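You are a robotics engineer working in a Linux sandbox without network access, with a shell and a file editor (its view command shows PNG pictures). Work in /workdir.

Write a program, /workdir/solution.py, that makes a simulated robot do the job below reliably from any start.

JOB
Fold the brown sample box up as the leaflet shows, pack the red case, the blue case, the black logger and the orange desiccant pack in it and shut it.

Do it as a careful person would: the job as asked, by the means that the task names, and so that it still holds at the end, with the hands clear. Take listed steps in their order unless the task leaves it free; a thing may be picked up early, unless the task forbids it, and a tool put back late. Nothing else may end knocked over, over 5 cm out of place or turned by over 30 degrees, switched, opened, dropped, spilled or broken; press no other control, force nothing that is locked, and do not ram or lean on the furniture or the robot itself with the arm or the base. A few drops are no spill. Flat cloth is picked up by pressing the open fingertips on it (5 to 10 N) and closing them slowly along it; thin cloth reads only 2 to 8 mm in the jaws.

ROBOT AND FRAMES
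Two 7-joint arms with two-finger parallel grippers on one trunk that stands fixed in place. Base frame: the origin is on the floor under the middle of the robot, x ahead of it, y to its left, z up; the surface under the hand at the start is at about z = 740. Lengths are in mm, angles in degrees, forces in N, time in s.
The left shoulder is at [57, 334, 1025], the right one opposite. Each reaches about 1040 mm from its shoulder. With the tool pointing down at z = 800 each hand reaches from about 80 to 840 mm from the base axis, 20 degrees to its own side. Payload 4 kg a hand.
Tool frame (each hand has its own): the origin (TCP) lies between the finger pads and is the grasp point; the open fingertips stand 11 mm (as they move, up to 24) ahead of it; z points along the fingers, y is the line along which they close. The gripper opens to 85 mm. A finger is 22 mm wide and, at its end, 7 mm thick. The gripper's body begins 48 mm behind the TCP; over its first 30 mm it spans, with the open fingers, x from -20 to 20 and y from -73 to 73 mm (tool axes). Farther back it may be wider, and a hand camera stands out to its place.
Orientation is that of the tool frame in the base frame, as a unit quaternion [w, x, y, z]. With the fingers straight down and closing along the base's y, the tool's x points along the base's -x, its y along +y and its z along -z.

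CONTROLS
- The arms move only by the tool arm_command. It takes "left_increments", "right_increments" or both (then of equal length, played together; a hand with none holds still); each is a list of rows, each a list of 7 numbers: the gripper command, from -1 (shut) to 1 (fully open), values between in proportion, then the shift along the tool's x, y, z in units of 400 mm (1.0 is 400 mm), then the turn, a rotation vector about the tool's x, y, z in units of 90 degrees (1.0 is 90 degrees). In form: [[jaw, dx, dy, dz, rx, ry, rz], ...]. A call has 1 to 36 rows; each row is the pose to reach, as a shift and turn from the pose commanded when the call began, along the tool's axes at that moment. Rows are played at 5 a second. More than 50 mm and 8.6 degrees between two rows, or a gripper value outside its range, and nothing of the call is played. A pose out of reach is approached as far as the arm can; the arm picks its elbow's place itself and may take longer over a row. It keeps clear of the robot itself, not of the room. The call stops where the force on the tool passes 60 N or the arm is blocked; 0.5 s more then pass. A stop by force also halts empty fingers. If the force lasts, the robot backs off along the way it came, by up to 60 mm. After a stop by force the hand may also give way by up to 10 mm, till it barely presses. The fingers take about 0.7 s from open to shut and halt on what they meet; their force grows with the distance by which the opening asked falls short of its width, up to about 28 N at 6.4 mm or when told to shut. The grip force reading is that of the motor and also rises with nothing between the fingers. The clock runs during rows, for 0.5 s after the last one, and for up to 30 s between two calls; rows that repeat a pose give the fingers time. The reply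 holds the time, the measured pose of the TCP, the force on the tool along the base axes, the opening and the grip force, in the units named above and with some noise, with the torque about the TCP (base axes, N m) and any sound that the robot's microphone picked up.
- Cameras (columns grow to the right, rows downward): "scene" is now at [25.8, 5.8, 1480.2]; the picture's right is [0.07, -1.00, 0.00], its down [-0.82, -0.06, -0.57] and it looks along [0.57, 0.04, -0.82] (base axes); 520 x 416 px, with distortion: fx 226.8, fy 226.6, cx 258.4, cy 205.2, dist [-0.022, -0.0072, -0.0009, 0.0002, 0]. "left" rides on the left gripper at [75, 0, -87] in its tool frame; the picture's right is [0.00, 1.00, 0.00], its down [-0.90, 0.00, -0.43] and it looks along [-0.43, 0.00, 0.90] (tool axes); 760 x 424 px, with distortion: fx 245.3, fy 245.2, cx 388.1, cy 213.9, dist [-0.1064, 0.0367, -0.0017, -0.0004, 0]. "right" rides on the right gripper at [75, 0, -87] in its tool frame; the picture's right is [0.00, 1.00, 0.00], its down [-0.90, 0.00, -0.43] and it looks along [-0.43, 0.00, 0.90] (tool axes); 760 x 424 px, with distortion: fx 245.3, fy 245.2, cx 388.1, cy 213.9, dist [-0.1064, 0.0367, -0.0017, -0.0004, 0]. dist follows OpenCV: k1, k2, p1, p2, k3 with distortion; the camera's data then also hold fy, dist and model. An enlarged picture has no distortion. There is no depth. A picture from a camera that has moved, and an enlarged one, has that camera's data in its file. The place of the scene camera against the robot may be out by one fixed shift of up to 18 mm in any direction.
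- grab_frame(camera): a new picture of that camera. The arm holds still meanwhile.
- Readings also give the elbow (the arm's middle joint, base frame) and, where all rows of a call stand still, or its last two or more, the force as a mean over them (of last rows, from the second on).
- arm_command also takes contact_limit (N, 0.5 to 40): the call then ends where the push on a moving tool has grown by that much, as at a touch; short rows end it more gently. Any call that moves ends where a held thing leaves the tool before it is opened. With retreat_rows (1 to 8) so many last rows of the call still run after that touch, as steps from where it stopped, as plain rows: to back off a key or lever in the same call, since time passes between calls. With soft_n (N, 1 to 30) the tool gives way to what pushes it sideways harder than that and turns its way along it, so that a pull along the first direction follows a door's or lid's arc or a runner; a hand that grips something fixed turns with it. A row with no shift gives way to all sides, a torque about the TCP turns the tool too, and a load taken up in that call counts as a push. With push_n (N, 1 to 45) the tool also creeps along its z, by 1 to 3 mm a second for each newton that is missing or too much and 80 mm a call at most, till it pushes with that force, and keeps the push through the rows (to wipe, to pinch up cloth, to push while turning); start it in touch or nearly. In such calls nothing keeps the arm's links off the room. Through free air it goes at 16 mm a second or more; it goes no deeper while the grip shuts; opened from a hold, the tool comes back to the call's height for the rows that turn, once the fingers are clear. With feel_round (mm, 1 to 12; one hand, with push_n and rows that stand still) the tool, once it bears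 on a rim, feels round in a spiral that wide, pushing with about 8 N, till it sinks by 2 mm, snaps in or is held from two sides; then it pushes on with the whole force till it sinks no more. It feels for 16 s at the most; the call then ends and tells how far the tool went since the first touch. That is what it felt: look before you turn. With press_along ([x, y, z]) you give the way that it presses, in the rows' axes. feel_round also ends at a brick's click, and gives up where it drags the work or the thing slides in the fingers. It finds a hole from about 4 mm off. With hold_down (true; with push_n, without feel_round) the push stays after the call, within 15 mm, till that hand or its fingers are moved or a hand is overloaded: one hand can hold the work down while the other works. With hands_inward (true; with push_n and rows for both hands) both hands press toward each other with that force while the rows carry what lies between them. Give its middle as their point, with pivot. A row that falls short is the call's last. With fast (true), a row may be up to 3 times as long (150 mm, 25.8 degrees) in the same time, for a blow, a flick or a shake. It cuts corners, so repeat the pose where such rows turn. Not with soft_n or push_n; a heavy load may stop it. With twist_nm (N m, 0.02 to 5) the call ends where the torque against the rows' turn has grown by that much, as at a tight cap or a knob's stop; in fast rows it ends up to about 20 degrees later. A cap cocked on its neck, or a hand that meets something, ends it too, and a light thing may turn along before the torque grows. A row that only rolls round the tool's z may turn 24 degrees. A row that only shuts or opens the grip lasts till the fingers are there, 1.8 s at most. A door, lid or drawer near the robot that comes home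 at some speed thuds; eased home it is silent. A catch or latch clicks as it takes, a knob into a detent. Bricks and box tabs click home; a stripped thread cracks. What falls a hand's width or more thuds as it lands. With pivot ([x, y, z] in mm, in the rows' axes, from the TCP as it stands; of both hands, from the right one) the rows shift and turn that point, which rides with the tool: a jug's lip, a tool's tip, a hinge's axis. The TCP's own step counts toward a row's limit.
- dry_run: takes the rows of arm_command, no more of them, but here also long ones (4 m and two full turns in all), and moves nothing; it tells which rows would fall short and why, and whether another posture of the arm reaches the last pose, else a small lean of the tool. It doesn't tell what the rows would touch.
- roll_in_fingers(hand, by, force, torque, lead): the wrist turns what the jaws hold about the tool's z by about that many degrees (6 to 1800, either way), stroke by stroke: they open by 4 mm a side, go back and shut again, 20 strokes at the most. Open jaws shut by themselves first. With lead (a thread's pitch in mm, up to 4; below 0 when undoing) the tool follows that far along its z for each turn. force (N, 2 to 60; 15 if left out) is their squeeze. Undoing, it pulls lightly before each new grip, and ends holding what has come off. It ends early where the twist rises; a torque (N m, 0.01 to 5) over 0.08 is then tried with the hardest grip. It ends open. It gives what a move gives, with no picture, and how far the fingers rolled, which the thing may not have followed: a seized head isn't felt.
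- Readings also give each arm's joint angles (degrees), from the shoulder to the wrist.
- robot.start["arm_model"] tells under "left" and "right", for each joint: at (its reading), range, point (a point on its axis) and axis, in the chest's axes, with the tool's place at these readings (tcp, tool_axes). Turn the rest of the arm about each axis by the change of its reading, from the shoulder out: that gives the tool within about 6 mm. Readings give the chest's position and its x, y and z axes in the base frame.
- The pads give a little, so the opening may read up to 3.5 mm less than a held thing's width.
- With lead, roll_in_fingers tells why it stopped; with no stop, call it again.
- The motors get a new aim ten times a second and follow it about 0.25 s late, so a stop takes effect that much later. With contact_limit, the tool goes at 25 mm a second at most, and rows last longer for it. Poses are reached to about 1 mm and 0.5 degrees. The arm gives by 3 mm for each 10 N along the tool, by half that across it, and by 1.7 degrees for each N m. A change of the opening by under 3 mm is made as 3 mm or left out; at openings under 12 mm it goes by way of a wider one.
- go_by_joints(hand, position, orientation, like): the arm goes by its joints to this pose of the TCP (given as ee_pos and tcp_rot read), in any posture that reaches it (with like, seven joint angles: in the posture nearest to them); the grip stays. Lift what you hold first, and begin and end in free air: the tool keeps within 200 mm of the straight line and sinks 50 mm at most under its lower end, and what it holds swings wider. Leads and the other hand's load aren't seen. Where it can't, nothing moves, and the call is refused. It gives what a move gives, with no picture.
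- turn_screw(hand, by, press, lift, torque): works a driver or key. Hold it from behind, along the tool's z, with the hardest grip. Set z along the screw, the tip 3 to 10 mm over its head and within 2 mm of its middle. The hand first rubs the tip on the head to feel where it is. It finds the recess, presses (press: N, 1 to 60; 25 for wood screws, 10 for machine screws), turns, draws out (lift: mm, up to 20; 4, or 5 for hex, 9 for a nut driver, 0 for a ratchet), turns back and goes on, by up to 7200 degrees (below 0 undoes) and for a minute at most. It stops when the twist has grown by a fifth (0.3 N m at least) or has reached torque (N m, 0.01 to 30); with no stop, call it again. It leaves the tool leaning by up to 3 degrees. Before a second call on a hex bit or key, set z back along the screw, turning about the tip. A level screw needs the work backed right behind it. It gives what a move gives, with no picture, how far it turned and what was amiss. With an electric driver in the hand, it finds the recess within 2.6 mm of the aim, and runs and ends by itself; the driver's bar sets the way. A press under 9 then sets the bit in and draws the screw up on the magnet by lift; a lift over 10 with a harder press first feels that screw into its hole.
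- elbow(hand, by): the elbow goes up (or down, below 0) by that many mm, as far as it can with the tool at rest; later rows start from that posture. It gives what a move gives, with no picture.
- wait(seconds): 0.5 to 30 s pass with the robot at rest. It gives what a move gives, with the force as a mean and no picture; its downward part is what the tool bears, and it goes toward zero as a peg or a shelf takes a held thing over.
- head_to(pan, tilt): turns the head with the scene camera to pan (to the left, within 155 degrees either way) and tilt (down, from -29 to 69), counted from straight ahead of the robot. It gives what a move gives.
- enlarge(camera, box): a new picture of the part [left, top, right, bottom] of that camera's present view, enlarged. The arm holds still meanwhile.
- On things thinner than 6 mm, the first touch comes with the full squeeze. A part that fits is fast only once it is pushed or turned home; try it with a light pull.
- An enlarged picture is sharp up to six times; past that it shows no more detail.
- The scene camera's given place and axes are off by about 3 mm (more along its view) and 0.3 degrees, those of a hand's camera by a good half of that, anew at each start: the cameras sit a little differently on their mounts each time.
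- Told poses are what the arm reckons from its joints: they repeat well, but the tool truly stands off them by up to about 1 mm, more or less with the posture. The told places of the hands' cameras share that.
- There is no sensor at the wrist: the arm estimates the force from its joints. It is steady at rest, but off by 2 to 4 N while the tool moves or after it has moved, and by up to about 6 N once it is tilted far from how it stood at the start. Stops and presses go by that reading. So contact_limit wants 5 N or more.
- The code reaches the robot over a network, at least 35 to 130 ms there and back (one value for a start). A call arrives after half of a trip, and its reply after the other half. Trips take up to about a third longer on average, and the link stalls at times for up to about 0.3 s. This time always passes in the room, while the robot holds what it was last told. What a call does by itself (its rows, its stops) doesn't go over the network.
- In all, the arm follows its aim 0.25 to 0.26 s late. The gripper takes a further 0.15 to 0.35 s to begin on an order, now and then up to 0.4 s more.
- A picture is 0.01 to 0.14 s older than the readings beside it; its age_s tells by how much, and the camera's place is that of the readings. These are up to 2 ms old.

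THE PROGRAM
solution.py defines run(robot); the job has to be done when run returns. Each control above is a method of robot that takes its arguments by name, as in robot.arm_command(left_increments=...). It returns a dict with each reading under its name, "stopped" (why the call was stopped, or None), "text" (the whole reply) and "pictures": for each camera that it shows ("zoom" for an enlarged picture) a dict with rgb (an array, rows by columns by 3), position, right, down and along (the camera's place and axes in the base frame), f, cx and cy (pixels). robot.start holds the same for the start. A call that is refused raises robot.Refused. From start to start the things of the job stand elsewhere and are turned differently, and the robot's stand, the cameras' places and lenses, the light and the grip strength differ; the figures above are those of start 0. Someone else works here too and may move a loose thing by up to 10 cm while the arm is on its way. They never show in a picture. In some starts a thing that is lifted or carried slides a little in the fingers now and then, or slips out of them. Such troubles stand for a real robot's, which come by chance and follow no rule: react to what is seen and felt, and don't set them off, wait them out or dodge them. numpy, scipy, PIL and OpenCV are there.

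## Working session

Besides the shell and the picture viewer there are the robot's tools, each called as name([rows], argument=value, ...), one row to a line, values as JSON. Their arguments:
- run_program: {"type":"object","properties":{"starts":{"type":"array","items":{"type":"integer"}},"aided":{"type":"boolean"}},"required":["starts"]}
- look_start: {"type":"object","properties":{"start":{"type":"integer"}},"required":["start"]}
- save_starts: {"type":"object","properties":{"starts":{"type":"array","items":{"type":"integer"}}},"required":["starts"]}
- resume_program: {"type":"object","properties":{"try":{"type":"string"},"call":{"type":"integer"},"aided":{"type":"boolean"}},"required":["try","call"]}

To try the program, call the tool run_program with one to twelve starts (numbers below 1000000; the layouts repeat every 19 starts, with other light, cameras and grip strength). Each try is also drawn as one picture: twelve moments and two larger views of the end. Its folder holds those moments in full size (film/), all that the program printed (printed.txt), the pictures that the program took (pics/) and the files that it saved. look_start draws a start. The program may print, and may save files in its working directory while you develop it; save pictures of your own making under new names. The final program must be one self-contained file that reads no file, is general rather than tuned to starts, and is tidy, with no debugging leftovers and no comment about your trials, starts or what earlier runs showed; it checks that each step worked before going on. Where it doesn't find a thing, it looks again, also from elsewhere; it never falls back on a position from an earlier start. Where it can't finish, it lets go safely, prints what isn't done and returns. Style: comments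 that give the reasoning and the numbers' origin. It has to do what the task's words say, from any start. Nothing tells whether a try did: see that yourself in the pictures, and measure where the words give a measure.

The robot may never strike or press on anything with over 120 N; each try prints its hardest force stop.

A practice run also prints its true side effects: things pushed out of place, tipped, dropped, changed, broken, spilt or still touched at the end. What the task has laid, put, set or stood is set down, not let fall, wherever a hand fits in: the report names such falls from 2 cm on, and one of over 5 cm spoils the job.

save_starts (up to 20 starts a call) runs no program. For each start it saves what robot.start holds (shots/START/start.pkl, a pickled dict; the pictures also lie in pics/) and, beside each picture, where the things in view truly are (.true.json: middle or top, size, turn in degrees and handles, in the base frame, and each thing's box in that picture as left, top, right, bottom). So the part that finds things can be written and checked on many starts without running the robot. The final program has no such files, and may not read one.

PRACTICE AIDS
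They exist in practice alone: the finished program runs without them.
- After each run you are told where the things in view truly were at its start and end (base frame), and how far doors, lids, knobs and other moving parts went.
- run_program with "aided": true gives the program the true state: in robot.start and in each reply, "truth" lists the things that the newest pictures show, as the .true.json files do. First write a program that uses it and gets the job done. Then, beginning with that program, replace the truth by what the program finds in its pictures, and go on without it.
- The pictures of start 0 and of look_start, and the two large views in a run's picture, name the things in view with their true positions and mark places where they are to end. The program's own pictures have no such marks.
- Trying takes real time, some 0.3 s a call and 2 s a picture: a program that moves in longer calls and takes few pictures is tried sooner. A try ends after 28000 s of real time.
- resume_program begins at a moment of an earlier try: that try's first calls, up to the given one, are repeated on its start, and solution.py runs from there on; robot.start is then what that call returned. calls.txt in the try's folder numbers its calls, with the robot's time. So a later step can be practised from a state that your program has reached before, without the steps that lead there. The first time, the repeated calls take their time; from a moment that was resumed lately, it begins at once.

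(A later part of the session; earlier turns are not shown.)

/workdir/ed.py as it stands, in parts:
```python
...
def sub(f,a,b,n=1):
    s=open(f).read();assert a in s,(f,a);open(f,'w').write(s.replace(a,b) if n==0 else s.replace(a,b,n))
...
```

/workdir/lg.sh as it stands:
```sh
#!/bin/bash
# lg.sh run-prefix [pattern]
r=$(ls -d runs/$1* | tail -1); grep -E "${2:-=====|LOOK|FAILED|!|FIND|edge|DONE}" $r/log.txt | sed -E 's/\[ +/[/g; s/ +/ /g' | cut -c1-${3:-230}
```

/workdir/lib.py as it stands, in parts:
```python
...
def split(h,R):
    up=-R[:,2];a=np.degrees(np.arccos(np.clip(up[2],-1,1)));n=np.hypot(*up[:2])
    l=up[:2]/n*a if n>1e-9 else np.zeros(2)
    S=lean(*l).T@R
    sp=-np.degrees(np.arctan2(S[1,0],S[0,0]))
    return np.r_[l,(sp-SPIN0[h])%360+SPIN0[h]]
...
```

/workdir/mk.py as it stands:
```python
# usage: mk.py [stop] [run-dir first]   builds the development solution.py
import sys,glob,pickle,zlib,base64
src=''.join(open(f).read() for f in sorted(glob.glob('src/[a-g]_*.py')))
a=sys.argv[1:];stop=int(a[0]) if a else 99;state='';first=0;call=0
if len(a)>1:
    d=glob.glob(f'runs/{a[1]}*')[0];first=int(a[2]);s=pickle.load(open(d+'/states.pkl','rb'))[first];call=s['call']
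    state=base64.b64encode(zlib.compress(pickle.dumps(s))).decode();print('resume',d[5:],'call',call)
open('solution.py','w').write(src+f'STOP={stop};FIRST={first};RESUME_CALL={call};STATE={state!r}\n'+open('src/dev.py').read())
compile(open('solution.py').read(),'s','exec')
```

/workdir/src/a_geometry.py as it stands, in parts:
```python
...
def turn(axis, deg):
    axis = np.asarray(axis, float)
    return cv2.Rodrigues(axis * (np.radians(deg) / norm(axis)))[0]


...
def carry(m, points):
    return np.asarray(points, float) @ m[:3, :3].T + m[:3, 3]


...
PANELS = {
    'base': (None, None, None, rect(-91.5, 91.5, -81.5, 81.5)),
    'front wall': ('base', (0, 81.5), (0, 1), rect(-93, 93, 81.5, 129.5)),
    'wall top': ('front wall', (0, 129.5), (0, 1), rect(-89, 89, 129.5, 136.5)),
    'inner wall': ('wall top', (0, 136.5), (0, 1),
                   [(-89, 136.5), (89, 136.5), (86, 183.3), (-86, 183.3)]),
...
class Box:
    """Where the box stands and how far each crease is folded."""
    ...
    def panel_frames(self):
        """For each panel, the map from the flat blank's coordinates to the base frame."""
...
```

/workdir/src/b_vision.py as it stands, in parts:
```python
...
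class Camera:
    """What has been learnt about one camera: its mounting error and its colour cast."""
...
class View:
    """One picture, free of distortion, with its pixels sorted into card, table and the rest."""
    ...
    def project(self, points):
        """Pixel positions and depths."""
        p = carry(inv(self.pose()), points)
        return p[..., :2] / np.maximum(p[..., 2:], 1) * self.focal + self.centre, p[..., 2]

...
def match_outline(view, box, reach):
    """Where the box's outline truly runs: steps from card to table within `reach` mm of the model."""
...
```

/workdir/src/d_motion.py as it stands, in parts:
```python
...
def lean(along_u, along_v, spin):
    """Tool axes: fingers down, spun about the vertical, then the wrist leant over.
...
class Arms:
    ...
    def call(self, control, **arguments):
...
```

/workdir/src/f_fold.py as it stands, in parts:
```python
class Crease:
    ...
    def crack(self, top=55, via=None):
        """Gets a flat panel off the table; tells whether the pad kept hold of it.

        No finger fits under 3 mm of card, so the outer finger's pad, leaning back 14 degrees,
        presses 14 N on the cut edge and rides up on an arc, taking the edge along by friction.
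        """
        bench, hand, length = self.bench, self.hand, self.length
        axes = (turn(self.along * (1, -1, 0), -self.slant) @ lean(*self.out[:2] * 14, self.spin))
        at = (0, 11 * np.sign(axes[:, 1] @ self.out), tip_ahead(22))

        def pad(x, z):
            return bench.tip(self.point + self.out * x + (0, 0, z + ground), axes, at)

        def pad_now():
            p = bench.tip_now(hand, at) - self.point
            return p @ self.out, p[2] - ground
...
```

```bash
cd /workdir && ls runs/038*/ runs/038*/pics | head -70; ./lg.sh 037 'edge|DONE'; tail -30 runs/038*/log.txt | cut -c1-200
```

```text
runs/038_start15/:
calls.txt
film
film.png
log.txt
looks.pkl
pics
printed.txt
solution.py
states.pkl

runs/038_start15/pics:
026_right.json
026_right.png
030_zoom.json
030_zoom.png
031_left.json
031_left.png
032_right.json
032_right.png
048_zoom.json
048_zoom.png
049_left.json
049_left.png
051_right.json
051_right.png
054_zoom.json
054_zoom.png
055_left.json
055_left.png
056_right.json
056_right.png
073_zoom.json
073_zoom.png
074_left.json
074_left.png
075_right.json
075_right.png
078_zoom.json
078_zoom.png
079_right.json
079_right.png
082_zoom.json
082_zoom.png
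083_right.json
083_right.png
096_zoom.json
096_zoom.png
097_left.json
097_left.png
098_right.json
098_right.png
111_zoom.json
111_zoom.png
112_left.json
112_left.png
113_right.json
113_right.png
126_zoom.json
126_zoom.png
127_left.json
127_left.png
128_right.json
128_right.png
141_zoom.json
141_zoom.png
142_left.json
142_left.png
143_right.json
143_right.png
19 DONE at [358.2 -205.5 -8. ] ERR[0.2 -0.5 0. ] n680 r0.33
edge 200.0 places (np.float64(356.0), np.float64(-242.0)) (np.float64(344.0), np.float64(-166.0)) {'scene': array([5.9, 7.9, 5.2, 0.1, -0.3, 0.1]), 'left': array([-0.7, -0.5, -1.4, 0.1, -0. , 0.1]), 'right': array([-0.7, -0.8, 0.5
86 crack:879<fold:970 L[-123.8   -5.7    2.8] e[-0.4 -0.6  2. ] F[-3.6 -0.6  4. ] w22 hF[ 4.  1. 29.] | 
87 crack:879<fold:970 L[-120.1   -4.9    2.6] e[0.8 0.2 1.3] F[-2.1  0.1  2.4] w22 hF[ 4.  1. 29.] | 
88 crack:879<fold:970 L[-117.3   -4.9    2.7] e[-0.4  0.1  1.4] F[-3.  -0.1  3.3] w22 hF[ 4.  1. 29.] | 
89 crack:879<fold:970 L[-114.6   -4.8    2.4] e[-0.5  0.2  1.1] F[-2.9 -0.4  3.4] w22 hF[ 4.  1. 29.] | 
90 crack:879<fold:970 L[-111.2   -4.7    2.5] e[-0.2  0.3  1.2] F[-2.7 -0.1  2.8] w22 hF[ 4.  1. 29.] | 
91 crack:894<fold:970 L[-142.8   -5.    39.6] e[0.3 0.  0.5] F[ 1.2 -0.1 -0.6] w22 hF[ 4.  1. 29.] | 
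94 LOOK measure:958<fold:971 0.3s at [ 361.5 -242.    -2.6] ERR[ 0.5 -1.  -0.6] n207 r0.32
95 go:702<crack:873 L[-142.4   -5.3   86.7] e[ 0.7 -0.4  0.7] F[ 1.  -0.3  0.2] w22 hF[ 4.  1. 29.] | 
96 go:708<crack:873 L[-136.4   -5.    13.7] e[ 0.7 -0.   0.3] F[ 0.8 -0.5  1.1] w22 hF[ 4.  1. 30.] | 
97 crack:875<fold:970 L[-136.1   -5.3    2.8] e[ 0.  -0.3  3.3] F[0.1 0.  6.6] w22 hF[ 4.  0. 29.] | 
98 crack:879<fold:970 L[-126.9   -5.5    2.7] e[-0.8 -0.5  2. ] F[-3.2 -0.9  3.8] w22 hF[ 3.  0. 29.] | 
99 crack:879<fold:970 L[-123.7   -5.2    2.5] e[-0.2 -0.2  1.3] F[-2.5 -0.7  3.2] w22 hF[ 4.  0. 29.] | 
100 crack:879<fold:970 L[-119.9   -5.1    2.6] e[ 0.2 -0.   0.9] F[-2.2 -0.6  3.1] w22 hF[ 3.  0. 29.] | 
101 crack:879<fold:970 L[-116.4   -4.9    2.5] e[-0.1  0.1  0.8] F[-2.7 -0.5  2.9] w22 hF[ 3.  0. 29.] | 
102 crack:879<fold:970 L[-113.3   -5.     2.5] e[-0.2  0.1  0.8] F[-2.5 -0.5  3.1] w22 hF[ 4.  0. 29.] | 
103 crack:879<fold:970 L[-109.9   -4.7    2.4] e[-0.2  0.3  0.7] F[-3.1 -1.   3.4] w22 hF[ 3.  0. 29.] | 
104 crack:894<fold:970 L[-143.    -4.6   40. ] e[0.1 0.5 0.5] F[0.8 0.8 0.1] w22 hF[ 3.  1. 29.] | 
107 LOOK measure:958<fold:971 0.4s at [ 361.4 -242.    -2.6] ERR[ 0.4 -1.  -0.6] n204 r0.29
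108 go:702<crack:873 L[-142.6   -5.3   86.5] e[ 0.5 -0.3  0.5] F[-0.   0.5  0. ] w22 hF[ 4.  1. 29.] | 
109 go:708<crack:873 L[-137.3   -5.    13.2] e[-0.2  0.  -0.2] F[0.9 0.8 0.1] w22 hF[ 4.  0. 29.] | 
110 crack:875<fold:970 L[-135.9   -5.4    2.8] e[ 0.2 -0.3  2.8] F[-0.7  2.1  6.5] w22 hF[ 3.  0. 29.] | 
111 crack:879<fold:970 L[-125.8   -5.6    2.6] e[ 0.4 -0.5  1.4] F[-2.  -0.3  3.2] w22 hF[ 4.  0. 29.] | 
112 crack:879<fold:970 L[-122.2   -5.2    2.6] e[ 0.1 -0.2  0.9] F[-3.1 -0.5  2.2] w22 hF[ 4.  1. 29.] | 
113 crack:879<fold:970 L[-119.4   -4.7    2.9] e[0.2 0.4 0.7] F[-3.1  0.1  2.1] w22 hF[ 3.  0. 29.] | 
114 crack:879<fold:970 L[-117.    -4.8    2.8] e[-0.1  0.3  0.6] F[-3.2 -0.4  1.7] w22 hF[ 4.  0. 29.] | 
115 crack:879<fold:970 L[-114.3   -5.2    3.2] e[ 0.1 -0.2  1. ] F[-2.4  1.1  2.4] w22 hF[ 4.  0. 29.] | 
116 crack:879<fold:970 L[-111.    -5.6    3. ] e[-0.1 -0.6  0.8] F[-2.2 -0.8  2.3] w22 hF[ 4.  0. 29.] | 
117 crack:894<fold:970 L[-142.9   -5.1   40. ] e[ 0.2 -0.   0. ] F[ 1.  -1.3  0.1] w22 hF[ 4.  0. 29.] | 
120 LOOK measure:958<fold:971 0.3s at [ 361.4 -242.2   -2.6] ERR[ 0.4 -1.2 -0.6] n205 r0.31
FAILED folding the near side did not work
```

View /workdir/runs/038_start15/pics/097_left.png

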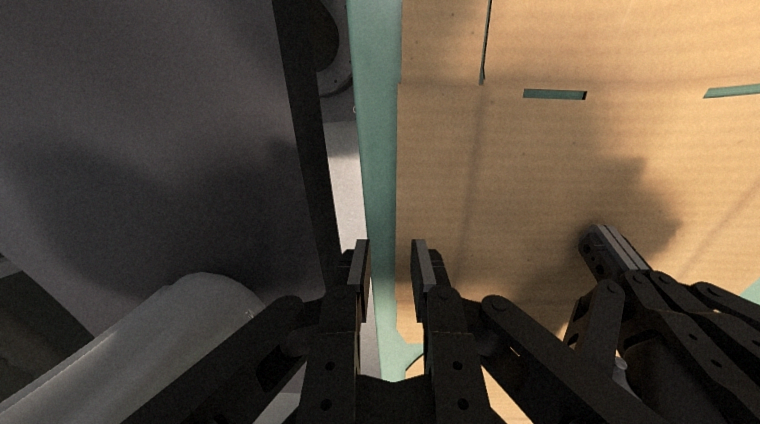

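View /workdir/runs/038_start15/pics/096_zoom.png

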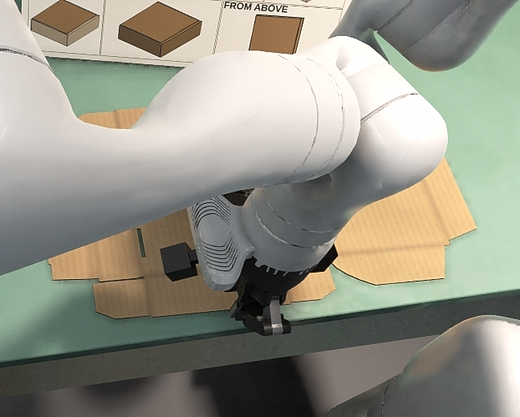

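```bash
cd /workdir && cat ed.py && cd src && python3 - <<'E'
import sys;sys.path.insert(0,'..')
from ed import *
sub('f_fold.py',"axes = (turn(self.along * (1, -1, 0), -self.slant) @ lean(*self.out[:2] * 14, self.spin))","axes = lean(*self.along[:2] * self.slant, 0) @ lean(0, 0, 0).T @ lean(*self.out[:2] * 14, self.spin)")
E
cd .. && python3 mk.py 11 038 2
```

```text
import os
os.chdir('/workdir/src')
def sub(f,a,b,n=1):
    s=open(f).read();assert a in s,(f,a);open(f,'w').write(s.replace(a,b) if n==0 else s.replace(a,b,n))
def between(f,a,b,new):
    s=open(f).read();i=s.index(a);j=s.index(b,i) if b else len(s);open(f,'w').write(s[:i]+new+s[j:])
resume 038_start15 call 61
```

resume_program(try="038_start15", call=61, aided=true)

```text
start 15: the program ran to its end; ended at 594 s after 238 calls; force stops 1, the hardest at 60 N; side effects: none; picture: runs/039_start15/film.png
truly, at the start (base frame, mm): brown sample box middle [358.0, -205.0, 741.0], turned 172.0 degrees; red case middle [588.0, 73.0, 755.0], turned 97.0 degrees; brown sample box inside top [358.0, -206.0, 743.0], turned 172.0 degrees; blue case middle [516.0, 68.0, 755.0], turned 90.0 degrees; black logger middle [445.0, 63.0, 754.0], turned 96.0 degrees; orange desiccant pack middle [373.0, 59.0, 755.0], turned 92.0 degrees; leaflet middle [656.0, -283.0, 873.0], turned -104.0 degrees; brown sample box left side middle [473.0, -221.0, 741.0], turned to 0.0 degrees (shut 90.0, open 0.0); brown sample box left front ear middle [487.0, -114.0, 741.0], turned to -0.0 degrees (shut 90.0, open 0.0); goods board middle [480.0, 66.0, 743.0], turned 94.0 degrees; manifold y valve middle [532.0, 329.0, 785.0], turned 90.0 degrees; brown sample box left back ear middle [458.0,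 -325.0, 741.0], turned to 0.0 degrees (shut 90.0, open 0.0); brown sample box front wall middle [373.0, -100.0, 741.0], turned to -0.0 degrees (shut 90.0, open 0.0); manifold y valve middle [632.0, 329.0, 785.0], turned 90.0 degrees; brown sample box wall top middle [376.0, -73.0, 741.0], turned to -0.0 degrees (shut 90.0, open 0.0); brown sample box inner wall middle [380.0, -46.0, 741.0], turned to -0.0 degrees (shut 90.0, open 0.0)
truly, at the end (base frame, mm): brown sample box middle [374.0, -246.0, 741.0], turned -179.0 degrees; red case middle [588.0, 73.0, 755.0], turned 97.0 degrees; brown sample box inside top [374.0, -248.0, 743.0], turned -179.0 degrees; blue case middle [516.0, 68.0, 755.0], turned 90.0 degrees; black logger middle [445.0, 63.0, 754.0], turned 96.0 degrees; orange desiccant pack middle [373.0, 59.0, 755.0], turned 92.0 degrees; brown sample box wall top middle [372.0, -135.0, 783.0], turned to 28.6 degrees (shut 90.0, open 0.0); brown sample box inner wall middle [372.0, -156.0, 797.0], turned to 72.9 degrees (shut 90.0, open 0.0); brown sample box front wall middle [372.0, -150.0, 761.0], turned to 52.2 degrees (shut 90.0, open 0.0); brown sample box lid middle [380.0, -453.0, 742.0], turned to -0.1 degrees (shut 90.0, open 0.0); brown sample box lid flap middle [382.0, -549.0, 742.0], turned to 0.9 degrees (shut 90.0, open 0.0); goods board middle [480.0, 66.0, 743.0], turned 94.0 degrees; brown sample box left front ear middle [436.0, -165.0, 767.0], turned to 87.5 degrees (shut 90.0, open 0.0); brown sample box right front ear middle [310.0, -169.0, 765.0], turned to 87.9 degrees (shut 90.0, open 0.0); brown sample box right lid wing middle [274.0, -458.0, 742.0], turned to 0.1 degrees (shut 90.0, open 0.0); brown sample box left lid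 wing middle [485.0, -453.0, 742.0], turned to 0.1 degrees (shut 90.0, open 0.0)
truly, parts that move: brown sample box left side turns from 90 (shut) to 0 (open) degrees: 0 at the start, 0 to 146.6 on the way, 87.3 at the end; brown sample box left front ear turns from 90 (shut) to 0 (open) degrees: -0 at the start, -27.9 to 147.3 on the way, 87.5 at the end; brown sample box left back ear turns from 90 (shut) to 0 (open) degrees: 0 at the start, -27.9 to 145.5 on the way, 85.1 at the end; brown sample box front wall turns from 90 (shut) to 0 (open) degrees: -0 at the start, -0.2 to 90.6 on the way, 52.2 at the end; brown sample box wall top turns from 90 (shut) to 0 (open) degrees: -0 at the start, -3.2 to 54.2 on the way, 28.6 at the end; brown sample box inner wall turns from 90 (shut) to 0 (open) degrees: -0 at the start, -0 to 125.7 on the way, 72.9 at the end; brown sample box left lid wing turns from 90 (shut) to 0 (open) degrees: 0 at the start, 0 to 0.4 on the way, 0.1 at the end; brown sample box lid turns from 90 (shut) to 0 (open) degrees: 0 at the start, -0.3 to 0.1 on the way, -0.1 at the end
locking the front wall: the left hand was stopped: stopped in row 12 (left hand): the force on the tool passed its limit at 60 N (the readings are from after the stop); the commanded pose is now the measured one
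FAILED 9 roll the inner wall in and lock it locking the front wall did not work 299
```

```bash
cd /workdir && ./lg.sh 039 | cut -c1-210; sed -n '/===== 9/,$p' runs/039*/log.txt | sed -E 's/\[ +/[/g; s/ +/ /g' | cut -c1-200 | head -60
```

```text
===== 2 fold the near side up call 61 t 97.9
64 LOOK hold:743<fold:967 0.2s at [361.1 -241.8 -2.6] ERR[0.1 -0.8 -0.6] n259 r0.37
68 LOOK hold:747<fold:967 0.2s at [361.4 -241.9 -2.6] ERR[0.4 -0.9 -0.6] n235 r0.35
82 LOOK measure:958<fold:971 0.3s at [364.6 -243.4 -3.2] ERR[-0.4 -1.4 -0.2] n231 r0.32 ns=21/19
91 LOOK fold:976<until:943 0.4s at [364.6 -243.4 -3.3] ERR[0.6 -1.4 -0.3] n225 r0.46 ns=90/88 nfe=65/-27* nbe=-27/-27
91 DONE at [364.6 -243.4 -3.3] ERR[0.6 -1.4 -0.3] n225 r0.46 ns=90/88 nfe=65/-27* nbe=-27/-27
===== 3 fold the far side up call 91 t 151.9
97 LOOK hold:743<fold:967 0.1s at [361.5 -243.6 -3. ] ERR[0.5 -0.6 -0. ] n288 r0.48 ns=88/88 nfe=65/-27* nbe=-27/-27
102 LOOK hold:747<fold:967 0.2s at [361.7 -244.1 -3. ] ERR[0.7 -1.1 -0. ] n230 r0.47 ns=88/88 nfe=65/-27* nbe=-27/-27
115 LOOK measure:958<fold:971 0.3s at [361.5 -244.1 -3.1] ERR[0.5 -1.1 -0.1] n259 r0.41 ns=92/88 nfe=65/-27* nbe=-28 fs=26/24
124 LOOK fold:976<until:943 0.4s at [361.7 -244.1 -3.2] ERR[0.7 -1.1 -0.2] n271 r0.44 ns=92/88 nfe=65/-27* nbe=-28 fs=88/87 ffe=-14/-13 fbe=-14/-13
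124 DONE at [361.7 -244.1 -3.2] ERR[0.7 -1.1 -0.2] n271 r0.44 ns=92/88 nfe=65/-27* nbe=-28 fs=88/87 ffe=-14/-13 fbe=-14/-13
===== 4 fold the ears in call 124 t 210.9
132 LOOK measure:958<fold:999 0.4s at [362.1 -244.1 -3.3] ERR[0.1 -1.1 -0.3] n263 r0.40 ns=92/88 nfe=65/-27* nbe=-27 fs=85/83 ffe=-14/-13 fbe=88/86
132 DONE at [362.1 -244.1 -3.3] ERR[0.1 -1.1 -0.3] n263 r0.40 ns=92/88 nfe=65/-27* nbe=-27 fs=85/83 ffe=-14/-13 fbe=88/86
===== 5 fold the ears in call 132 t 233.4
140 LOOK measure:958<fold:999 0.4s at [362.4 -243.9 -3.2] ERR[0.4 -0.9 -0.2] n282 r0.42 ns=86/86 nfe=65 nbe=64/83* fs=85/83 ffe=-14/-13 fbe=88/86
148 LOOK measure:958<fold:999 0.4s at [362.7 -243.9 -3.3] ERR[-0.3 -0.9 -0.3] n280 r0.38 ns=84/84 nfe=65 nbe=69/83* fs=85/83 ffe=-14/-13 fbe=88/86
156 LOOK measure:958<fold:999 0.4s at [362.9 -243.9 -3.3] ERR[-0.1 -0.9 -0.3] n282 r0.43 ns=83/83 nfe=65 nbe=74/83* fs=85/83 ffe=-14/-13 fbe=88/86
156 DONE at [362.9 -243.9 -3.3] ERR[-0.1 -0.9 -0.3] n282 r0.43 ns=83/83 nfe=65 nbe=74/83* fs=85/83 ffe=-14/-13 fbe=88/86
===== 6 fold the ears in call 156 t 299.9
162 LOOK hold:743<fold:994 0.1s at [362.6 -241.3 -3.3] ERR[-0.4 -1.3 -0.3] n251 r0.38 ns=84/83 nfe=65/-27* nbe=74/83* fs=85/83 ffe=-13/-13 fbe=89/86
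166 LOOK hold:747<fold:994 0.2s at [362.7 -241.2 -3.3] ERR[-0.3 -1.2 -0.3] n216 r0.33 ns=84/83 nfe=65/-27* nbe=74/83* fs=85/83 ffe=-13/-13 fbe=89/86
173 LOOK measure:958<fold:999 0.5s at [362.8 -241. -3.2] ERR[-0.2 -1. -0.2] n268 r0.38 ns=84/83 nfe=65 nbe=74/83* fs=85/84 ffe=84/88 fbe=90/86
173 DONE at [362.8 -241. -3.2] ERR[-0.2 -1. -0.2] n268 r0.38 ns=84/83 nfe=65 nbe=74/83* fs=85/84 ffe=84/88 fbe=90/86
===== 7 fold the ears in call 173 t 332.8
181 LOOK measure:958<fold:999 0.4s at [362.8 -240.7 -3.3] ERR[-0.2 -0.7 -0.3] n289 r0.41 ns=84/84 nfe=85/85 nbe=74/83* fs=85/84 ffe=84/87 fbe=90/86
181 DONE at [362.8 -240.7 -3.3] ERR[-0.2 -0.7 -0.3] n289 r0.41 ns=84/84 nfe=85/85 nbe=74/83* fs=85/84 ffe=84/87 fbe=90/86
===== 8 raise the front wall call 181 t 356.2
196 LOOK measure:958<raise_front:1011 0.5s at [362.8 -241.6 -3.3] ERR[-0.2 -0.6 -0.3] n280 r0.41 iw=29/29 ns=85/84 nfe=85/85 nbe=74/83* fs=85/84 ffe=84/87 fbe=89/86
207 LOOK raise_front:1025<until:943 0.8s at [363.3 -240.4 -3.6] ERR[0.3 -1.4 -0.6] n302 r0.39 fw=34/50* wt=14/-0* iw=25/10* ns=85/84 nfe=85/85 nbe=74/83* fs=85/84 ffe=84/88 fbe=90/86
207 DONE at [363.3 -240.4 -3.6] ERR[0.3 -1.4 -0.6] n302 r0.39 fw=34/50* wt=14/-0* iw=25/10* ns=85/84 nfe=85/85 nbe=74/83* fs=85/84 ffe=84/88 fbe=90/86
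===== 9 roll the inner wall in and lock it call 207 t 415.1
 ! 213 ['stopped in row 3 (left hand): the held thing left the tool; the commanded pose is now the measured one']
220 LOOK lock_front:1045<until:943 0.5s at [362.5 -242.6 -3.6] ERR[0.5 -0.6 0.4] n225 r0.36 fw=90/90 wt=91/53* iw=85/121* ns=85/88 nfe=85/90 nbe=74/83* fs=89/88 ffe=84/90* fbe=89/86
233 LOOK lock_front:1054<until:943 0.8s at [375. -251.2 1.4] ERR[-0. -1.2 -0.6] n524 r0.55 fw=51/52 wt=57/28* iw=44/73* ns=91 nfe=83 nbe=74/82* fs=89 ffe=81/88* fbe=89
237 LOOK hold:743<lock_front:1029 0.2s at [375. -251.5 1.4] ERR[0. -1.5 -0.6] n275 r0.36 fw=50/52 wt=57/28* iw=44/73* ns=90/89 nfe=83/86 nbe=74/82* fs=89/87 ffe=81/88* fbe=89/85
242 LOOK hold:747<lock_front:1029 0.2s at [375.3 -251.5 1.3] ERR[0.3 -1.5 -0.7] n225 r0.32 fw=50/52 wt=58 iw=44/73* ns=91/89 nfe=83/86 nbe=74/82* fs=89/87 ffe=81/88* fbe=89/85
255 LOOK lock_front:1045<until:943 0.5s at [375.4 -251.8 1.6] ERR[0.4 -1.8 -0.4] n242 r0.42 fw=59/60 wt=38/43 iw=85/79 ns=91/91 nfe=83/118* nbe=74/82* fs=93/92 ffe=81/129* fbe=90/85
 ! 261 ['stopped in row 3 (left hand): the held thing left the tool; the commanded pose is now the measured one']
269 LOOK lock_front:1054<until:943 0.7s at [374. -247.1 1.3] ERR[0. -1.1 0.3] n527 r0.51 fw=51/52 wt=53/29* iw=50/73* ns=93 nfe=84/88 nbe=74 fs=89 ffe=82/88 fbe=89
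273 LOOK hold:743<lock_front:1029 0.2s at [373.9 -247.2 1.2] ERR[-0.1 -1.2 0.2] n278 r0.37 fw=51/52 wt=53/29* iw=50/73* ns=92/91 nfe=84/88 nbe=74/82* fs=89/87 ffe=82/88 fbe=89/85
278 LOOK hold:747<lock_front:1029 0.2s at [374. -247.5 1.2] ERR[0. -1.5 0.2] n224 r0.34 fw=50/52 wt=53 iw=50/73* ns=92/91 nfe=84/88 nbe=74/82* fs=89/87 ffe=82/88 fbe=89/85
 ! 288 ['stopped in row 1 (left hand): the held thing left the tool; the commanded pose is now the measured one']
 ! 289 ['stopped in row 12 (left hand): the force on the tool passed its limit at 60 N (the readings are from after the stop); the commanded pose is now the measured one']
299 LOOK recover:955<recover:1337 0.4s at [374.9 -247.6 1.3] ERR[0.9 -1.6 0.3] n519 r0.49 fw=50/52 wt=53/29* iw=50/73* ns=93 nfe=84/88 nbe=74 fs=89 ffe=81/88* fbe=89
FAILED locking the front wall did not work
===== 9 roll the inner wall in and lock it call 207 t 415.1
208 go:708<lock_front:1033 L[0.1 185.3 54.7] e[0.1 -0.4 0.2] F[-0.6 -1.5 -0.5] w46 hF[-0. -3. 30.] | fbe=86 ffe=88 fs=84 fw=50 iw=10 nbe=83 nfe=85 ns=84
209 lock_front:1034<until:943 L[0.6 110.8 80.8] e[0.6 0.1 0.3] F[-0.6 0.1 -0.8] w46 hF[-0. -3. 30.] | fbe=86 ffe=89 fs=84 fw=84 iw=18 nbe=83 nfe=89 ns=84 wt=3
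210 lock_front:1035<until:943 L[0.7 74.1 40.4] e[0.8 -1.4 2.7] F[1.2 -0.4 5.4] w46 hF[-0. -3. 30.] | fbe=86 ffe=91 fs=84 fw=91 iw=101 nbe=83 nfe=91 ns=84 wt=13
211 lock_front:1039<until:943 L[0.8 64.8 38.7] e[0.8 0.3 1.9] F[0.5 2.2 3.9] w39 hF[-0. -3. 30.] | fbe=86 ffe=91 fs=84 fw=91 iw=105 nbe=83 nfe=91 ns=84 wt=10
212 lock_front:1039<until:943 L[1. 67.6 32.6] e[1.1 0.6 2.3] F[-0.6 3. 4.7] w32 hF[-0. -3. 30.] | fbe=86 ffe=90 fs=84 fw=90 iw=119 nbe=83 nfe=90 ns=84 wt=9
 ! 213 ['stopped in row 3 (left hand): the held thing left the tool; the commanded pose is now the measured one']
214 lock_front:1039<until:943 L[0.1 66.9 28.9] e[0. -2.5 4.2] F[-2. -1.1 7.5] w30 hF[0. 1. 5.] | fbe=86 ffe=90 fs=85 fw=90 iw=123 nbe=83 nfe=90 ns=85 wt=12
215 lock_front:1039<until:943 L[0. 69. 27.2] e[-0. -3.3 7.1] F[-1.2 -2.9 12.1] w25 hF[0. 1. 5.] | fbe=86 ffe=90 fs=86 fw=90 iw=126 nbe=83 nfe=90 ns=86 wt=17
216 lock_front:1039<until:943 L[0.1 72.2 22.7] e[-0. -3.7 5.4] F[-0.4 -3.8 8.7] w19 hF[1. 1. 4.] | fbe=86 ffe=90 fs=87 fw=90 iw=125 nbe=83 nfe=90 ns=87 wt=34
217 lock_front:1039<until:943 L[0.2 75.1 19.9] e[0.1 -2.8 4.6] F[0. -2. 8.4] w13 hF[0. 1. 4.] | fbe=86 ffe=90 fs=87 fw=90 iw=123 nbe=83 nfe=90 ns=87 wt=48
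218 lock_front:1043<until:943 R[67.8 76.4 85.5] e[2.6 -1.8 10.5] F[-0.3 0.5 0.8] w0 | fbe=86 ffe=90 fs=88 fw=90 iw=121 nbe=83 nfe=90 ns=88 wt=53
220 LOOK lock_front:1045<until:943 0.5s at [362.5 -242.6 -3.6] ERR[0.5 -0.6 0.4] n225 r0.36 fw=90/90 wt=91/53* iw=85/121* ns=85/88 nfe=85/90 nbe=74/83* fs=89/88 ffe=84/90* fbe=89/86
221 lock_front:1047<until:943 R[67.6 76.5 65.7] e[2.4 -1.7 10.7] F[-0.3 0.6 1.3] w0 | fbe=86 ffe=90 fs=88 fw=90 iw=123 nbe=83 nfe=90 ns=88 wt=49
222 lock_front:1047<until:943 R[67.3 76.3 55.4] e[2.2 -2. 10.3] F[-0.9 0.1 1.7] w0 | fbe=86 ffe=90 fs=88 fw=90 iw=122 nbe=83 nfe=90 ns=88 wt=51
223 lock_front:1047<until:943 R[67.9 77.1 53. ] e[2.7 -1.3 17.9] F[-2.2 -0.2 15.9] w0 | fbe=86 ffe=90 fs=88 fw=90 iw=121 nbe=83 nfe=90 ns=88 wt=53
224 lock_front:1048<until:943 R[67.8 76.1 85.9] e[2.7 -2. 10.9] F[-0.2 0.4 -0.5] w0 | fbe=86 ffe=90 fs=88 fw=90 iw=121 nbe=83 nfe=90 ns=88 wt=54
225 lock_front:1049<until:943 L[0.6 77.6 14.4] e[0.6 -0.4 -0.6] F[-0.9 -1.2 1.3] w31 | fbe=86 ffe=89 fs=88 fw=88 iw=109 nbe=83 nfe=89 ns=88 wt=41
226 lock_front:1050<until:943 L[0.4 78.4 104.8] e[0.4 0.3 -1.2] F[-0.9 0.5 -1.7] w32 | bw=3 fbe=85 ffe=89 fs=89 fw=82 iw=97 nbe=82 nfe=89 ns=89 wt=34
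227 go:702<park:712 R[67.6 76. 121.6] e[2.4 -2.1 11.1] F[-0.1 0.4 0.1] w0 | fbe=85 ffe=88 fs=87 fw=52 iw=73 nbe=82 nfe=86 ns=89 wt=28
228 go:708<park:712 R[-0. -232.9 198.8] e[-0.2 -3. 8.7] F[0.6 2.9 -0.6] w0 | fbe=85 ffe=88 fs=87 fw=52 iw=73 nbe=82 nfe=86 ns=89 wt=28
230 go:708<park:712 L[0.7 229.6 190.2] e[0.7 -0.4 0.2] F[-0.7 -1. -0.6] w30 | ffe=88 fw=52 iw=73 nbe=82 wt=28
233 LOOK lock_front:1054<until:943 0.8s at [375. -251.2 1.4] ERR[-0. -1.2 -0.6] n524 r0.55 fw=51/52 wt=57/28* iw=44/73* ns=91 nfe=83 nbe=74/82* fs=89 ffe=81/88* fbe=89
234 go:702<hold:742 R[-31.7 -222.9 208.1] e[0.5 -2.7 9.4] F[-0.3 1.7 1.2] w0 | ffe=88 fw=52 iw=73 nbe=82 nfe=86 wt=28
235 go:708<hold:742 R[1.3 -36.9 79.6] e[1.2 -2. 9.5] F[0.2 1.7 1. ] w0 | fbe=85 ffe=88 fs=87 fw=52 iw=73 nbe=82 nfe=86 ns=89 wt=28
237 LOOK hold:743<lock_front:1029 0.2s at [375. -251.5 1.4] ERR[0. -1.5 -0.6] n275 r0.36 fw=50/52 wt=57/28* iw=44/73* ns=90/89 nfe=83/86 nbe=74/82* fs=89/87 ffe=81/88* fbe=89/85
238 press:717<hold:745 R[2.2 -36.8 24.4] e[2.1 -1.9 9.3] F[-1.6 1. 1.5] w0 | fbe=85 ffe=88 fs=87 fw=52 iw=73 nbe=82 nfe=86 ns=89
239 press:721<hold:745 R[2.2 -37.2 9.1] e[2. -2.3 13. ] F[-0.6 0.1 11.4] w0 | fbe=85 ffe=88 fs=87 fw=52 iw=73 nbe=82 nfe=86 ns=89
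240 press:721<hold:745 R[2.1 -37.5 8.5] e[1.9 -2.8 28.2] F[-3.8 -4.3 53. ] w0 | fbe=85 ffe=88 fs=87 fw=52 iw=73 nbe=82 nfe=86 ns=89
242 LOOK hold:747<lock_front:1029 0.2s at [375.3 -251.5 1.3] ERR[0.3 -1.5 -0.7] n225 r0.32 fw=50/52 wt=58 iw=44/73* ns=91/89 nfe=83/86 nbe=74/82* fs=89/87 ffe=81/88* fbe=89/85
244 go:708<lock_front:1033 L[0.1 185.9 54.2] e[0.1 0.2 -0.3] F[-0.4 -1.7 0.6] w46 hF[-3. -4. 53.] | fbe=85 ffe=88 fs=87 fw=52 iw=73 nbe=82 nfe=86 ns=89 wt=28
245 lock_front:1034<until:943 L[0.5 110.7 80.7] e[0.5 -0. 0.2] F[-1. -0.2 0.4] w46 hF[-3. -3. 53.] | fbe=85 ffe=88 fs=87 fw=52 iw=73 nbe=82 nfe=86 ns=89 wt=28
246 lock_front:1035<until:943 L[0.6 75.7 44. ] e[0.4 -0.2 6.3] F[-1.3 1.2 12.7] w47 hF[-3. -3. 52.] | fbe=85 ffe=86 fs=89 fw=45 iw=87 nbe=82 nfe=86 ns=89 wt=35
247 lock_front:1039<until:943 L[0.7 68. 47.2] e[0.6 3.1 10.4] F[-3.1 9.9 20.4] w41 hF[-3. -3. 52.] | fbe=85 ffe=120 fs=90 fw=57 iw=84 nbe=82 nfe=112 ns=91 wt=39
248 lock_front:1039<until:943 L[1. 68.9 48.1] e[0.9 1.4 17.8] F[-3. 8.3 30.1] w36 hF[-2. -4. 52.] | fbe=85 ffe=125 fs=91 fw=59 iw=82 nbe=82 nfe=112 ns=91 wt=40
249 lock_front:1039<until:943 L[1. 71. 48.5] e[0.9 1. 23.8] F[-3.9 10.4 38.8] w31 hF[-2. -4. 52.] | fbe=85 ffe=125 fs=91 fw=58 iw=79 nbe=82 nfe=112 ns=91 wt=43
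250 lock_front:1039<until:943 L[0.9 74.1 49.1] e[0.8 1.2 29. ] F[-5.4 12.8 47. ] w25 hF[-2. -4. 52.] | fbe=85 ffe=126 fs=91 fw=58 iw=76 nbe=82 nfe=113 ns=91 wt=46
251 lock_front:1039<until:943 L[1.4 74.3 49.9] e[1.2 -1.7 32.6] F[-4.7 11.1 51. ] w18 hF[-2. -4. 52.] | fbe=85 ffe=126 fs=91 fw=59 iw=79 nbe=82 nfe=114 ns=91 wt=43
252 lock_front:1039<until:943 L[1.8 75.6 49.8] e[1.5 -2.3 34.5] F[-5.1 12.4 54.7] w10 hF[-2. -4. 52.] | fbe=85 ffe=127 fs=91 fw=59 iw=79 nbe=82 nfe=115 ns=91 wt=43
253 lock_front:1043<until:943 R[67.1 75.2 85.5] e[1.9 -2.9 10.5] F[0.2 -0.1 -1.7] w0 | fbe=85 ffe=129 fs=92 fw=60 iw=79 nbe=82 nfe=118 ns=91 wt=43
255 LOOK lock_front:1045<until:943 0.5s at [375.4 -251.8 1.6] ERR[0.4 -1.8 -0.4] n242 r0.42 fw=59/60 wt=38/43 iw=85/79 ns=91/91 nfe=83/118* nbe=74/82* fs=93/92 ffe=81/129* fbe=90/85
256 lock_front:1047<until:943 R[68.2 75.6 65.6] e[3. -2.6 10.6] F[-0.4 1.1 1.7] w0 | fbe=85 ffe=129 fs=92 fw=61 iw=79 nbe=82 nfe=117 ns=92 wt=43
257 lock_front:1047<until:943 R[67.8 75.4 56.2] e[2.6 -2.8 11.2] F[-0.8 0.6 2. ] w0 | fbe=85 ffe=129 fs=92 fw=61 iw=79 nbe=82 nfe=116 ns=92 wt=43
258 lock_front:1047<until:943 R[67.7 75.4 54.7] e[2.6 -2.8 19.7] F[-2.7 -1.7 19.6] w0 | fbe=85 ffe=129 fs=92 fw=61 iw=78 nbe=82 nfe=115 ns=92 wt=43
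259 lock_front:1048<until:943 R[67.4 75.8 86.4] e[2.2 -2.3 11.5] F[-0.7 -0.4 0.9] w0 | fbe=85 ffe=129 fs=92 fw=61 iw=78 nbe=82 nfe=113 ns=92 wt=43
260 lock_front:1049<until:943 L[0.8 74.7 20.7] e[0.7 -3.2 5.7] F[-0.3 -3. 8.7] w34 | fbe=85 ffe=92 fs=90 fw=58 iw=88 nbe=82 nfe=88 ns=91 wt=34
 ! 261 ['stopped in row 3 (left hand): the held thing left the tool; the commanded pose is now the measured one']
262 lock_front:1050<until:943 L[0.1 78.2 105.7] e[0.1 0.1 -0.3] F[-0.4 -0.6 -0.9] w30 | fbe=85 ffe=88 fs=87 fw=52 iw=73 nbe=82 nfe=88 ns=91 wt=29
263 go:702<park:712 R[67.8 75.4 121.6] e[2.6 -2.8 11.1] F[-0.1 0. -0.2] w0 | fbe=85 ffe=88 fs=87 fw=52 iw=73 nbe=82 nfe=88 ns=91 wt=29
264 go:708<park:712 R[-0.9 -232.6 199.2] e[-1. -2.7 9.1] F[-0.2 -1.9 0.5] w0 | fbe=85 ffe=88 fs=87 fw=52 iw=73 nbe=82 nfe=88 ns=91 wt=29
266 go:708<park:712 L[-0.1 229.9 190.1] e[-0.2 -0.1 0. ] F[-1.4 -0.1 0.4] w30 | ffe=88 fw=52 iw=73 nfe=88 wt=29
269 LOOK lock_front:1054<until:943 0.7s at [374. -247.1 1.3] ERR[0. -1.1 0.3] n527 r0.51 fw=51/52 wt=53/29* iw=50/73* ns=93 nfe=84/88 nbe=74 fs=89 ffe=82/88 fbe=89
270 go:702<hold:742 R[1.6 -237.5 208.6] e[-1.1 -2.9 9.4] F[0.2 0.9 -0.1] w0 | ffe=88 fw=52 iw=73 nfe=88 wt=29
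271 go:708<hold:742 R[1.5 -36.7 79.9] e[1.3 -1.7 9.9] F[-0.3 -0.8 1.7] w0 | fbe=85 ffe=88 fs=87 fw=52 iw=73 nbe=82 nfe=88 ns=91 wt=29
273 LOOK hold:743<lock_front:1029 0.2s at [373.9 -247.2 1.2] ERR[-0.1 -1.2 0.2] n278 r0.37 fw=51/52 wt=53/29* iw=50/73* ns=92/91 nfe=84/88 nbe=74/82* fs=89/87 ffe=82/88 fbe=89/85
274 press:717<hold:745 R[1.7 -36.4 24.3] e[1.5 -1.5 9.3] F[-0.8 -1.2 0.7] w0 | fbe=85 ffe=88 fs=87 fw=52 iw=73 nbe=82 nfe=88 ns=91
275 press:721<hold:745 R[2. -36.4 9. ] e[1.8 -1.6 12.9] F[-0.3 -0.1 10.2] w0 | fbe=85 ffe=88 fs=87 fw=52 iw=73 nbe=82 nfe=88 ns=91
276 press:721<hold:745 R[2. -36.4 8.7] e[1.6 -1.8 28.4] F[-2.9 -3.7 48.4] w0 | fbe=85 ffe=88 fs=87 fw=52 iw=73 nbe=82 nfe=88 ns=91
278 LOOK hold:747<lock_front:1029 0.2s at [374. -247.5 1.2] ERR[0. -1.5 0.2] n224 r0.34 fw=50/52 wt=53 iw=50/73* ns=92/91 nfe=84/88 nbe=74/82* fs=89/87 ffe=82/88 fbe=89/85
280 go:708<lock_front:1033 L[-1. 186.1 54.7] e[-1. 0.5 0.2] F[-1. -0.4 0.8] w46 hF[-2. -3. 48.] | fbe=85 ffe=88 fs=87 fw=52 iw=73 nbe=82 nfe=88 ns=91 wt=29
```

```bash
cd /workdir && grep -n "def front" -A48 steps.py | head -90; ls runs | tail -14; grep -n "close\|press\|roll" runs/028*/printed.txt runs/028*/log.txt 2>/dev/null | cut -c1-220 | tail -24; cat t2.py
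```

```text
73:def front_ears(g):
74-    swap(g,'right',-35,36)
75-    ear(g,'left',1,1);ear(g,'left',-1,1)
76:def front(g):
77-    f=Fold(g,'left',(0,81.5),(0,1),180,['fw','wt','iw','rs','ls','rfe','lfe'])
78-    def G(phi,l,d=22,dx=0,r=55):
79-        return g.tip((0,81.5+r*cosd(phi)+d*sind(l)+dx,1.5+r*sind(phi)+d*cosd(l)),lean(0,l,180))
80-    brace(g,'right',(0,5))
81-    f.crack(50.3,14,51.5,40,62);need(g,'inner wall',12)
82-    f.mv([G(0,30,60,30),G(0,30,22,30)],jaw={'left':jawcmd(40)},mm=10)
83-    f.mv([G(0,30)],mm=6)
84-    f.mv([G(0,30)]*2,jaw={'left':-1},mm=6);f.S(f'shut {g.st["left_opening"]}')
85-    f.mv([G(a,30-a/3) for a in np.linspace(0,90,16)[1:]],mm=6);f.S(f'phi90')
86-    g.call('wait',seconds=6)
87-    f.mv([G(a,25) for a in (75,60)],mm=6)
88-    f.mv([G(60,25)]*2,jaw={'left':jawcmd(30)},mm=6)
89-    f.mv([G(60,25,72),G(60,10,72,50)],mm=10);f.S('off');g.truebox()
90-def roll(g):
91-    f=Fold(g,'left',(0,81.5),(0,1),180,['fw','wt','iw','rs','ls','rfe','lfe'])
92-    w=46
93-    f.mv([f.Q(75,62,10,w=w)],jaw={'left':jawcmd(w)},mm=10)
94-    f.mv([f.Q(88*cosd(a),88*sind(a),10,w=w) for a in np.linspace(50,90,6)],mm=6);f.S('up')
95-    r=38
96-    for th in (110,130,150,170,185,200):
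97-        f.mv([f.Q(r*cosd(a),53+r*sind(a),max(0,(180-a)/9),w=w) for a in np.linspace(th-15,th,4)],mm=5);f.S(f'th{th}')
98-    for w,z in ((38,38),(33,31),(28,25),(22,20),(15,17),(11,15)):
99-        f.mv([g.tip((0,83.5-w/2,z),lean(0,0,180),(0,0,reach(w)))],jaw={'left':jawcmd(w)},mm=3);f.S(f'w{w} z{z} {g.st["left_opening"]}')
100-    R=lean(-22,-28,-270)
101-    g.move(right=[g.tip((0,-35,30),lean(0,-36,-270)),g.tip((0,-35,80),lean(0,-36,-270)),g.tip((-65,0,80),R),g.tip((-65,78,75),R)]);g.truebox();g.show('over',f.name)
102-    for z in (55,45,35):
103-        g.move(right=g.tip((-65,78,z),R),mm=3);g.show(f'z{z}',f.name)
104-    g.move(right=g.tip((-65,78,75),R),mm=5);g.show(f'off',f.name)
105-    f.mv([g.tip((0,78,15),lean(0,0,180))]*3,jaw={'left':jawcmd(30)},mm=3);f.S('open')
106-    up(g,'left');need(g,'wall top',75)
107-def back(g):
108-    park(g,'right');g.truebox()
109-    hold(g,'left',0,-225,lean(0,20,270),z=130)
110-    brace(g,'left',(0,-5))
111-    f=Fold(g,'right',(0,-282.5),(0,-1),-180,['bw','lid','lf'])
112-    f.crack(39.5,14,via=-380);need(g,'lid flap',12)
113-    def G(phi,l,d=16,dx=0,r=201):
114-        return g.tip((0,-81.5-r*cosd(phi)-d*sind(l)-dx,1.5+r*sind(phi)+d*cosd(l)),lean(0,-l,-180))
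115-    f.mv([G(0,30,60,30),G(0,30,21,28)],jaw={'right':jawcmd(32)},mm=10)
116-    f.mv([G(0,30,21)],mm=6)
117-    f.mv([G(0,30,19)]*2,jaw={'right':-1},mm=6);f.S(f'shut {g.st["right_opening"]}')
118-    hold(g,'left',0,10,lean(0,22,270),z=110)
119-    f.mv([G(a,30-a/3,19) for a in np.linspace(0,90,16)[1:]],mm=15);f.S(f'phi90');g.zoom((0,-60,80),250)
120-    g.call('wait',seconds=6)
121-    B=g.B.copy()
122-    g.move(left=[g.tip((0,10,90),lean(0,22,270)),g.tip((0,120,220),lean(0,22,270))],mm=20)
123-    f.mv([G(a,30-a/3,19) for a in np.linspace(90,0,16)[1:]],mm=15);g.show(f'phi0',f.name);g.zoom((0,-120,40),250)
124-    hold(g,'left',0,-210,lean(0,20,270),z=220);g.B=B;g.show('held',f.name)
029_start18
030_start18
031_start18
032_start18
033_start18
034_start18
035_start15
035_start17
035_start6
035_start9
036_start15
037_start15
038_start15
039_start15
runs/028_start18/printed.txt:44:===== roll 108
import pickle,glob,time,sys
exec(open('src/a_geometry.py').read()+open('src/b_vision.py').read())
np.set_printoptions(suppress=True,precision=2,linewidth=200)
def draw(v,box):
    im=np.uint8(v.rgb.clip(0,255))[...,::-1].copy()
    m=v.paint(box.solids().values());cs,_=cv2.findContours(m,cv2.RETR_LIST,cv2.CHAIN_APPROX_NONE);cv2.drawContours(im,cs,-1,(255,0,255),1)
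    r=match_outline(v,box,3)
    if r:
        for p in r[4]: cv2.circle(im,tuple(np.int32(p+.5)),2,(0,255,255),-1)
    return im
if __name__=='__main__':
  for f in sorted(glob.glob('runs/035*/D.pkl')):
    D=pickle.load(open(f,'rb'));C={'scene':Camera(12,.3),'left':Camera(1.7,.17),'right':Camera(1.7,.17)}
    t0=time.time()
    sc=View(D['scene'][0],C['scene']);b=Box();b['x'],b['y']=460,-120
    s=search_box(sc,b,range(0,360,5));t=D['scene'][1]['box']
    print(f,'truth',t['centre'][:2],wrap(t['yaw']+180),'coarse',b['x'],b['y'],wrap(b['yaw']),s,time.time()-t0)
    V={k:View(D[k][0],C[c]) for k,c in(('box','scene'),('left','left'),('right','right'))}
    for k,v in V.items():
        t0=time.time();ok=fit_box([v],b,reach=25);print('  ',k,ok,np.array([b['x'],b['y'],wrap(b['yaw'])]),b.quality,round(time.time()-t0,2))
    t0=time.time();ok=fit_box(V.values(),b,cameras=C.values(),reach=25);print('   all',ok,np.array([b['x'],b['y'],wrap(b['yaw'])]),b.quality[:2],b.quality[2][:3],round(time.time()-t0,2))
    for k,c in C.items():print('     ',k,np.array(list(c.values.values())),np.array(c.green))
  cv2.imwrite('v/a.png',np.hstack([draw(v,b)[:416] for v in V.values()]))
```

```bash
cd /workdir && sed -n 44,80p runs/028*/printed.txt | sed -E 's/\[ +/[/g; s/ +/ /g' | cut -c1-170
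cat > t6.py <<'E'
# offline replay of looks: t6.py run call [call...]
import pickle,glob,time,sys,json
exec(open('src/a_geometry.py').read()+open('src/b_vision.py').read())
from PIL import Image
np.set_printoptions(suppress=True,precision=1,linewidth=220)
def draw(v,box):
    im=np.uint8(v.rgb.clip(0,255))[...,::-1].copy()
    for n,m in box.panel_frames().items():
        p,d=v.project(carry(m,np.c_[PANELS[n][3],np.zeros(len(PANELS[n][3]))+1.5]))
        if d.min()>15: cv2.polylines(im,[np.int32(p*8)],True,(255,0,255),1,cv2.LINE_AA,3)
    r=match_outline(v,box,3)
    if r:
        for p in r[4]: cv2.circle(im,tuple(np.int32(p+.5)),2,(0,255,255),-1)
    return im
def load(run):
    d=glob.glob(f'runs/{run}*')[0];L=pickle.load(open(d+'/looks.pkl','rb'));F=sorted(glob.glob(d+'/pics/*.png'),key=lambda f:int(f.split('/')[-1].split('_')[0]))
    return d,L,F
def views_of(l,F):
    V=[]
    for i in l['pics']:
        f=F[i];p=json.load(open(f[:-4]+'.json'));p['rgb']=np.array(Image.open(f).convert('RGB'));k=f[:-4].split('_')[-1];k='scene' if k=='zoom' else k
        c=Camera(1,1);c.values.update(l['cams'][k][0]);c.green=l['cams'][k][1];V.append(View(p,c))
    return V
def boxof(l,key='after'):
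    b=Box();b.values.update(l[key]);b.lid_down=l['lid_down'];return b
def sheet(ims,f='v/a.png',w=2):
    ims=[cv2.copyMakeBorder(i[:424,:760],0,424-min(424,i.shape[0]),0,760-min(760,i.shape[1]),0) for i in ims]
    while len(ims)%w: ims.append(ims[0]*0)
    cv2.imwrite(f,np.vstack([np.hstack(ims[i:i+w]) for i in range(0,len(ims),w)]))
if __name__=='__main__':
    d,L,F=load(sys.argv[1]);ims=[]
    for l in L:
        if str(l['call']) in sys.argv[2:]:
            print([F[i].split('/')[-1] for i in l['pics']]);b=boxof(l);ims+=[draw(v,b) for v in views_of(l,F)]
    sheet(ims)
E
ls runs/039*/pics | head -8; cat runs/039*/pics/$(ls runs/039*/pics | head -1) | head -c 600; python3 -c "
exec(open('t6.py').read().split('if __name__')[0])
d,L,F=load('039');print(len(F),[l['pics'] for l in L][:3],L[-1]['pics'])"
```

```text
===== roll 108
110 up: L[0.6 110.6 79.7] e[0.6 -0.1 -0.7] F[0.9 -0.5 1.3] | fw=85 iw=16 lfe=89 ls=80 rfe=89 rs=85 wt=3
111 th110: L[0.3 97.7 82.2] e[0.3 -0.2 -0.1] F[-0.1 0.1 1.7] | fw=90 iw=20 lfe=90 ls=80 rfe=90 rs=85 wt=5
112 th130: L[0.7 86.5 76.8] e[0.7 -0.2 -0.1] F[1.9 0.9 2.3] | fw=91 iw=31 lfe=91 ls=80 rfe=92 rs=85 wt=10
113 th150: L[0.7 77. 70.6] e[0.7 -1.3 2.7] F[-0.3 -0.5 7.3] | fw=91 iw=41 lfe=92 ls=80 rfe=92 rs=85 wt=14
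114 th170: L[0.9 72.7 58.8] e[0.9 -1.2 2.1] F[0.3 -1.3 6.6] | fw=91 iw=65 lfe=92 ls=80 rfe=92 rs=85 wt=14
115 th185: L[0.5 72.5 49.4] e[0.4 -1.1 2.1] F[0.2 -2.2 4.1] | fw=91 iw=84 lfe=92 ls=80 rfe=92 rs=85 wt=14
116 th200: L[0.6 71. 42.8] e[0.5 -4.6 5.1] F[-1.4 -4.6 9.2] | fw=89 iw=96 lfe=89 ls=80 rfe=90 rs=85 wt=12
117
077_right.json
077_right.png
079_zoom.json
079_zoom.png
080_right.json
080_right.png
084_zoom.json
084_zoom.png
{"position": [356.0, -587.2, 999.7], "right": [-1.0, 0.0001, -0.0002], "down": [-0.0001, 0.6416, 0.7671], "along": [0.0002, 0.7671, -0.6416], "f": 245.3, "cx": 388.1, "cy": 213.9, "fy": 245.2, "dist": [-0.1064, 0.0367, -0.0017, -0.0004, 0], "model": "radial", "age_s": 0.036}70 [[0, 1], [2, 3], [4, 5, 6]] [66, 67, 68]
```

```bash
cd /workdir && for r in 029 030; do grep -A22 "== roll" runs/$r*/printed.txt | sed -E 's/\[ +/[/g; s/ +/ /g' | cut -c1-150 | tail -16; done
python3 - <<'E'
s=open('/workdir/t6.py').read()
s=s.replace("    return d,L,F","    n=0\n    if 'STATE=\\'\\'' not in open(d+'/solution.py').read():\n        kinds=[f[:-4].split('_')[-1] for f in F];n=kinds.index('zoom')-L[0]['pics'][0] if L else 0\n    return d,L,F[max(n,0):]")
open('/workdir/t6.py','w').write(s)
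E
python3 t6.py 039 91 140
```

```text
['111_zoom.png', '112_left.png', '113_right.png']
['168_zoom.png', '169_left.png', '170_right.png']
```

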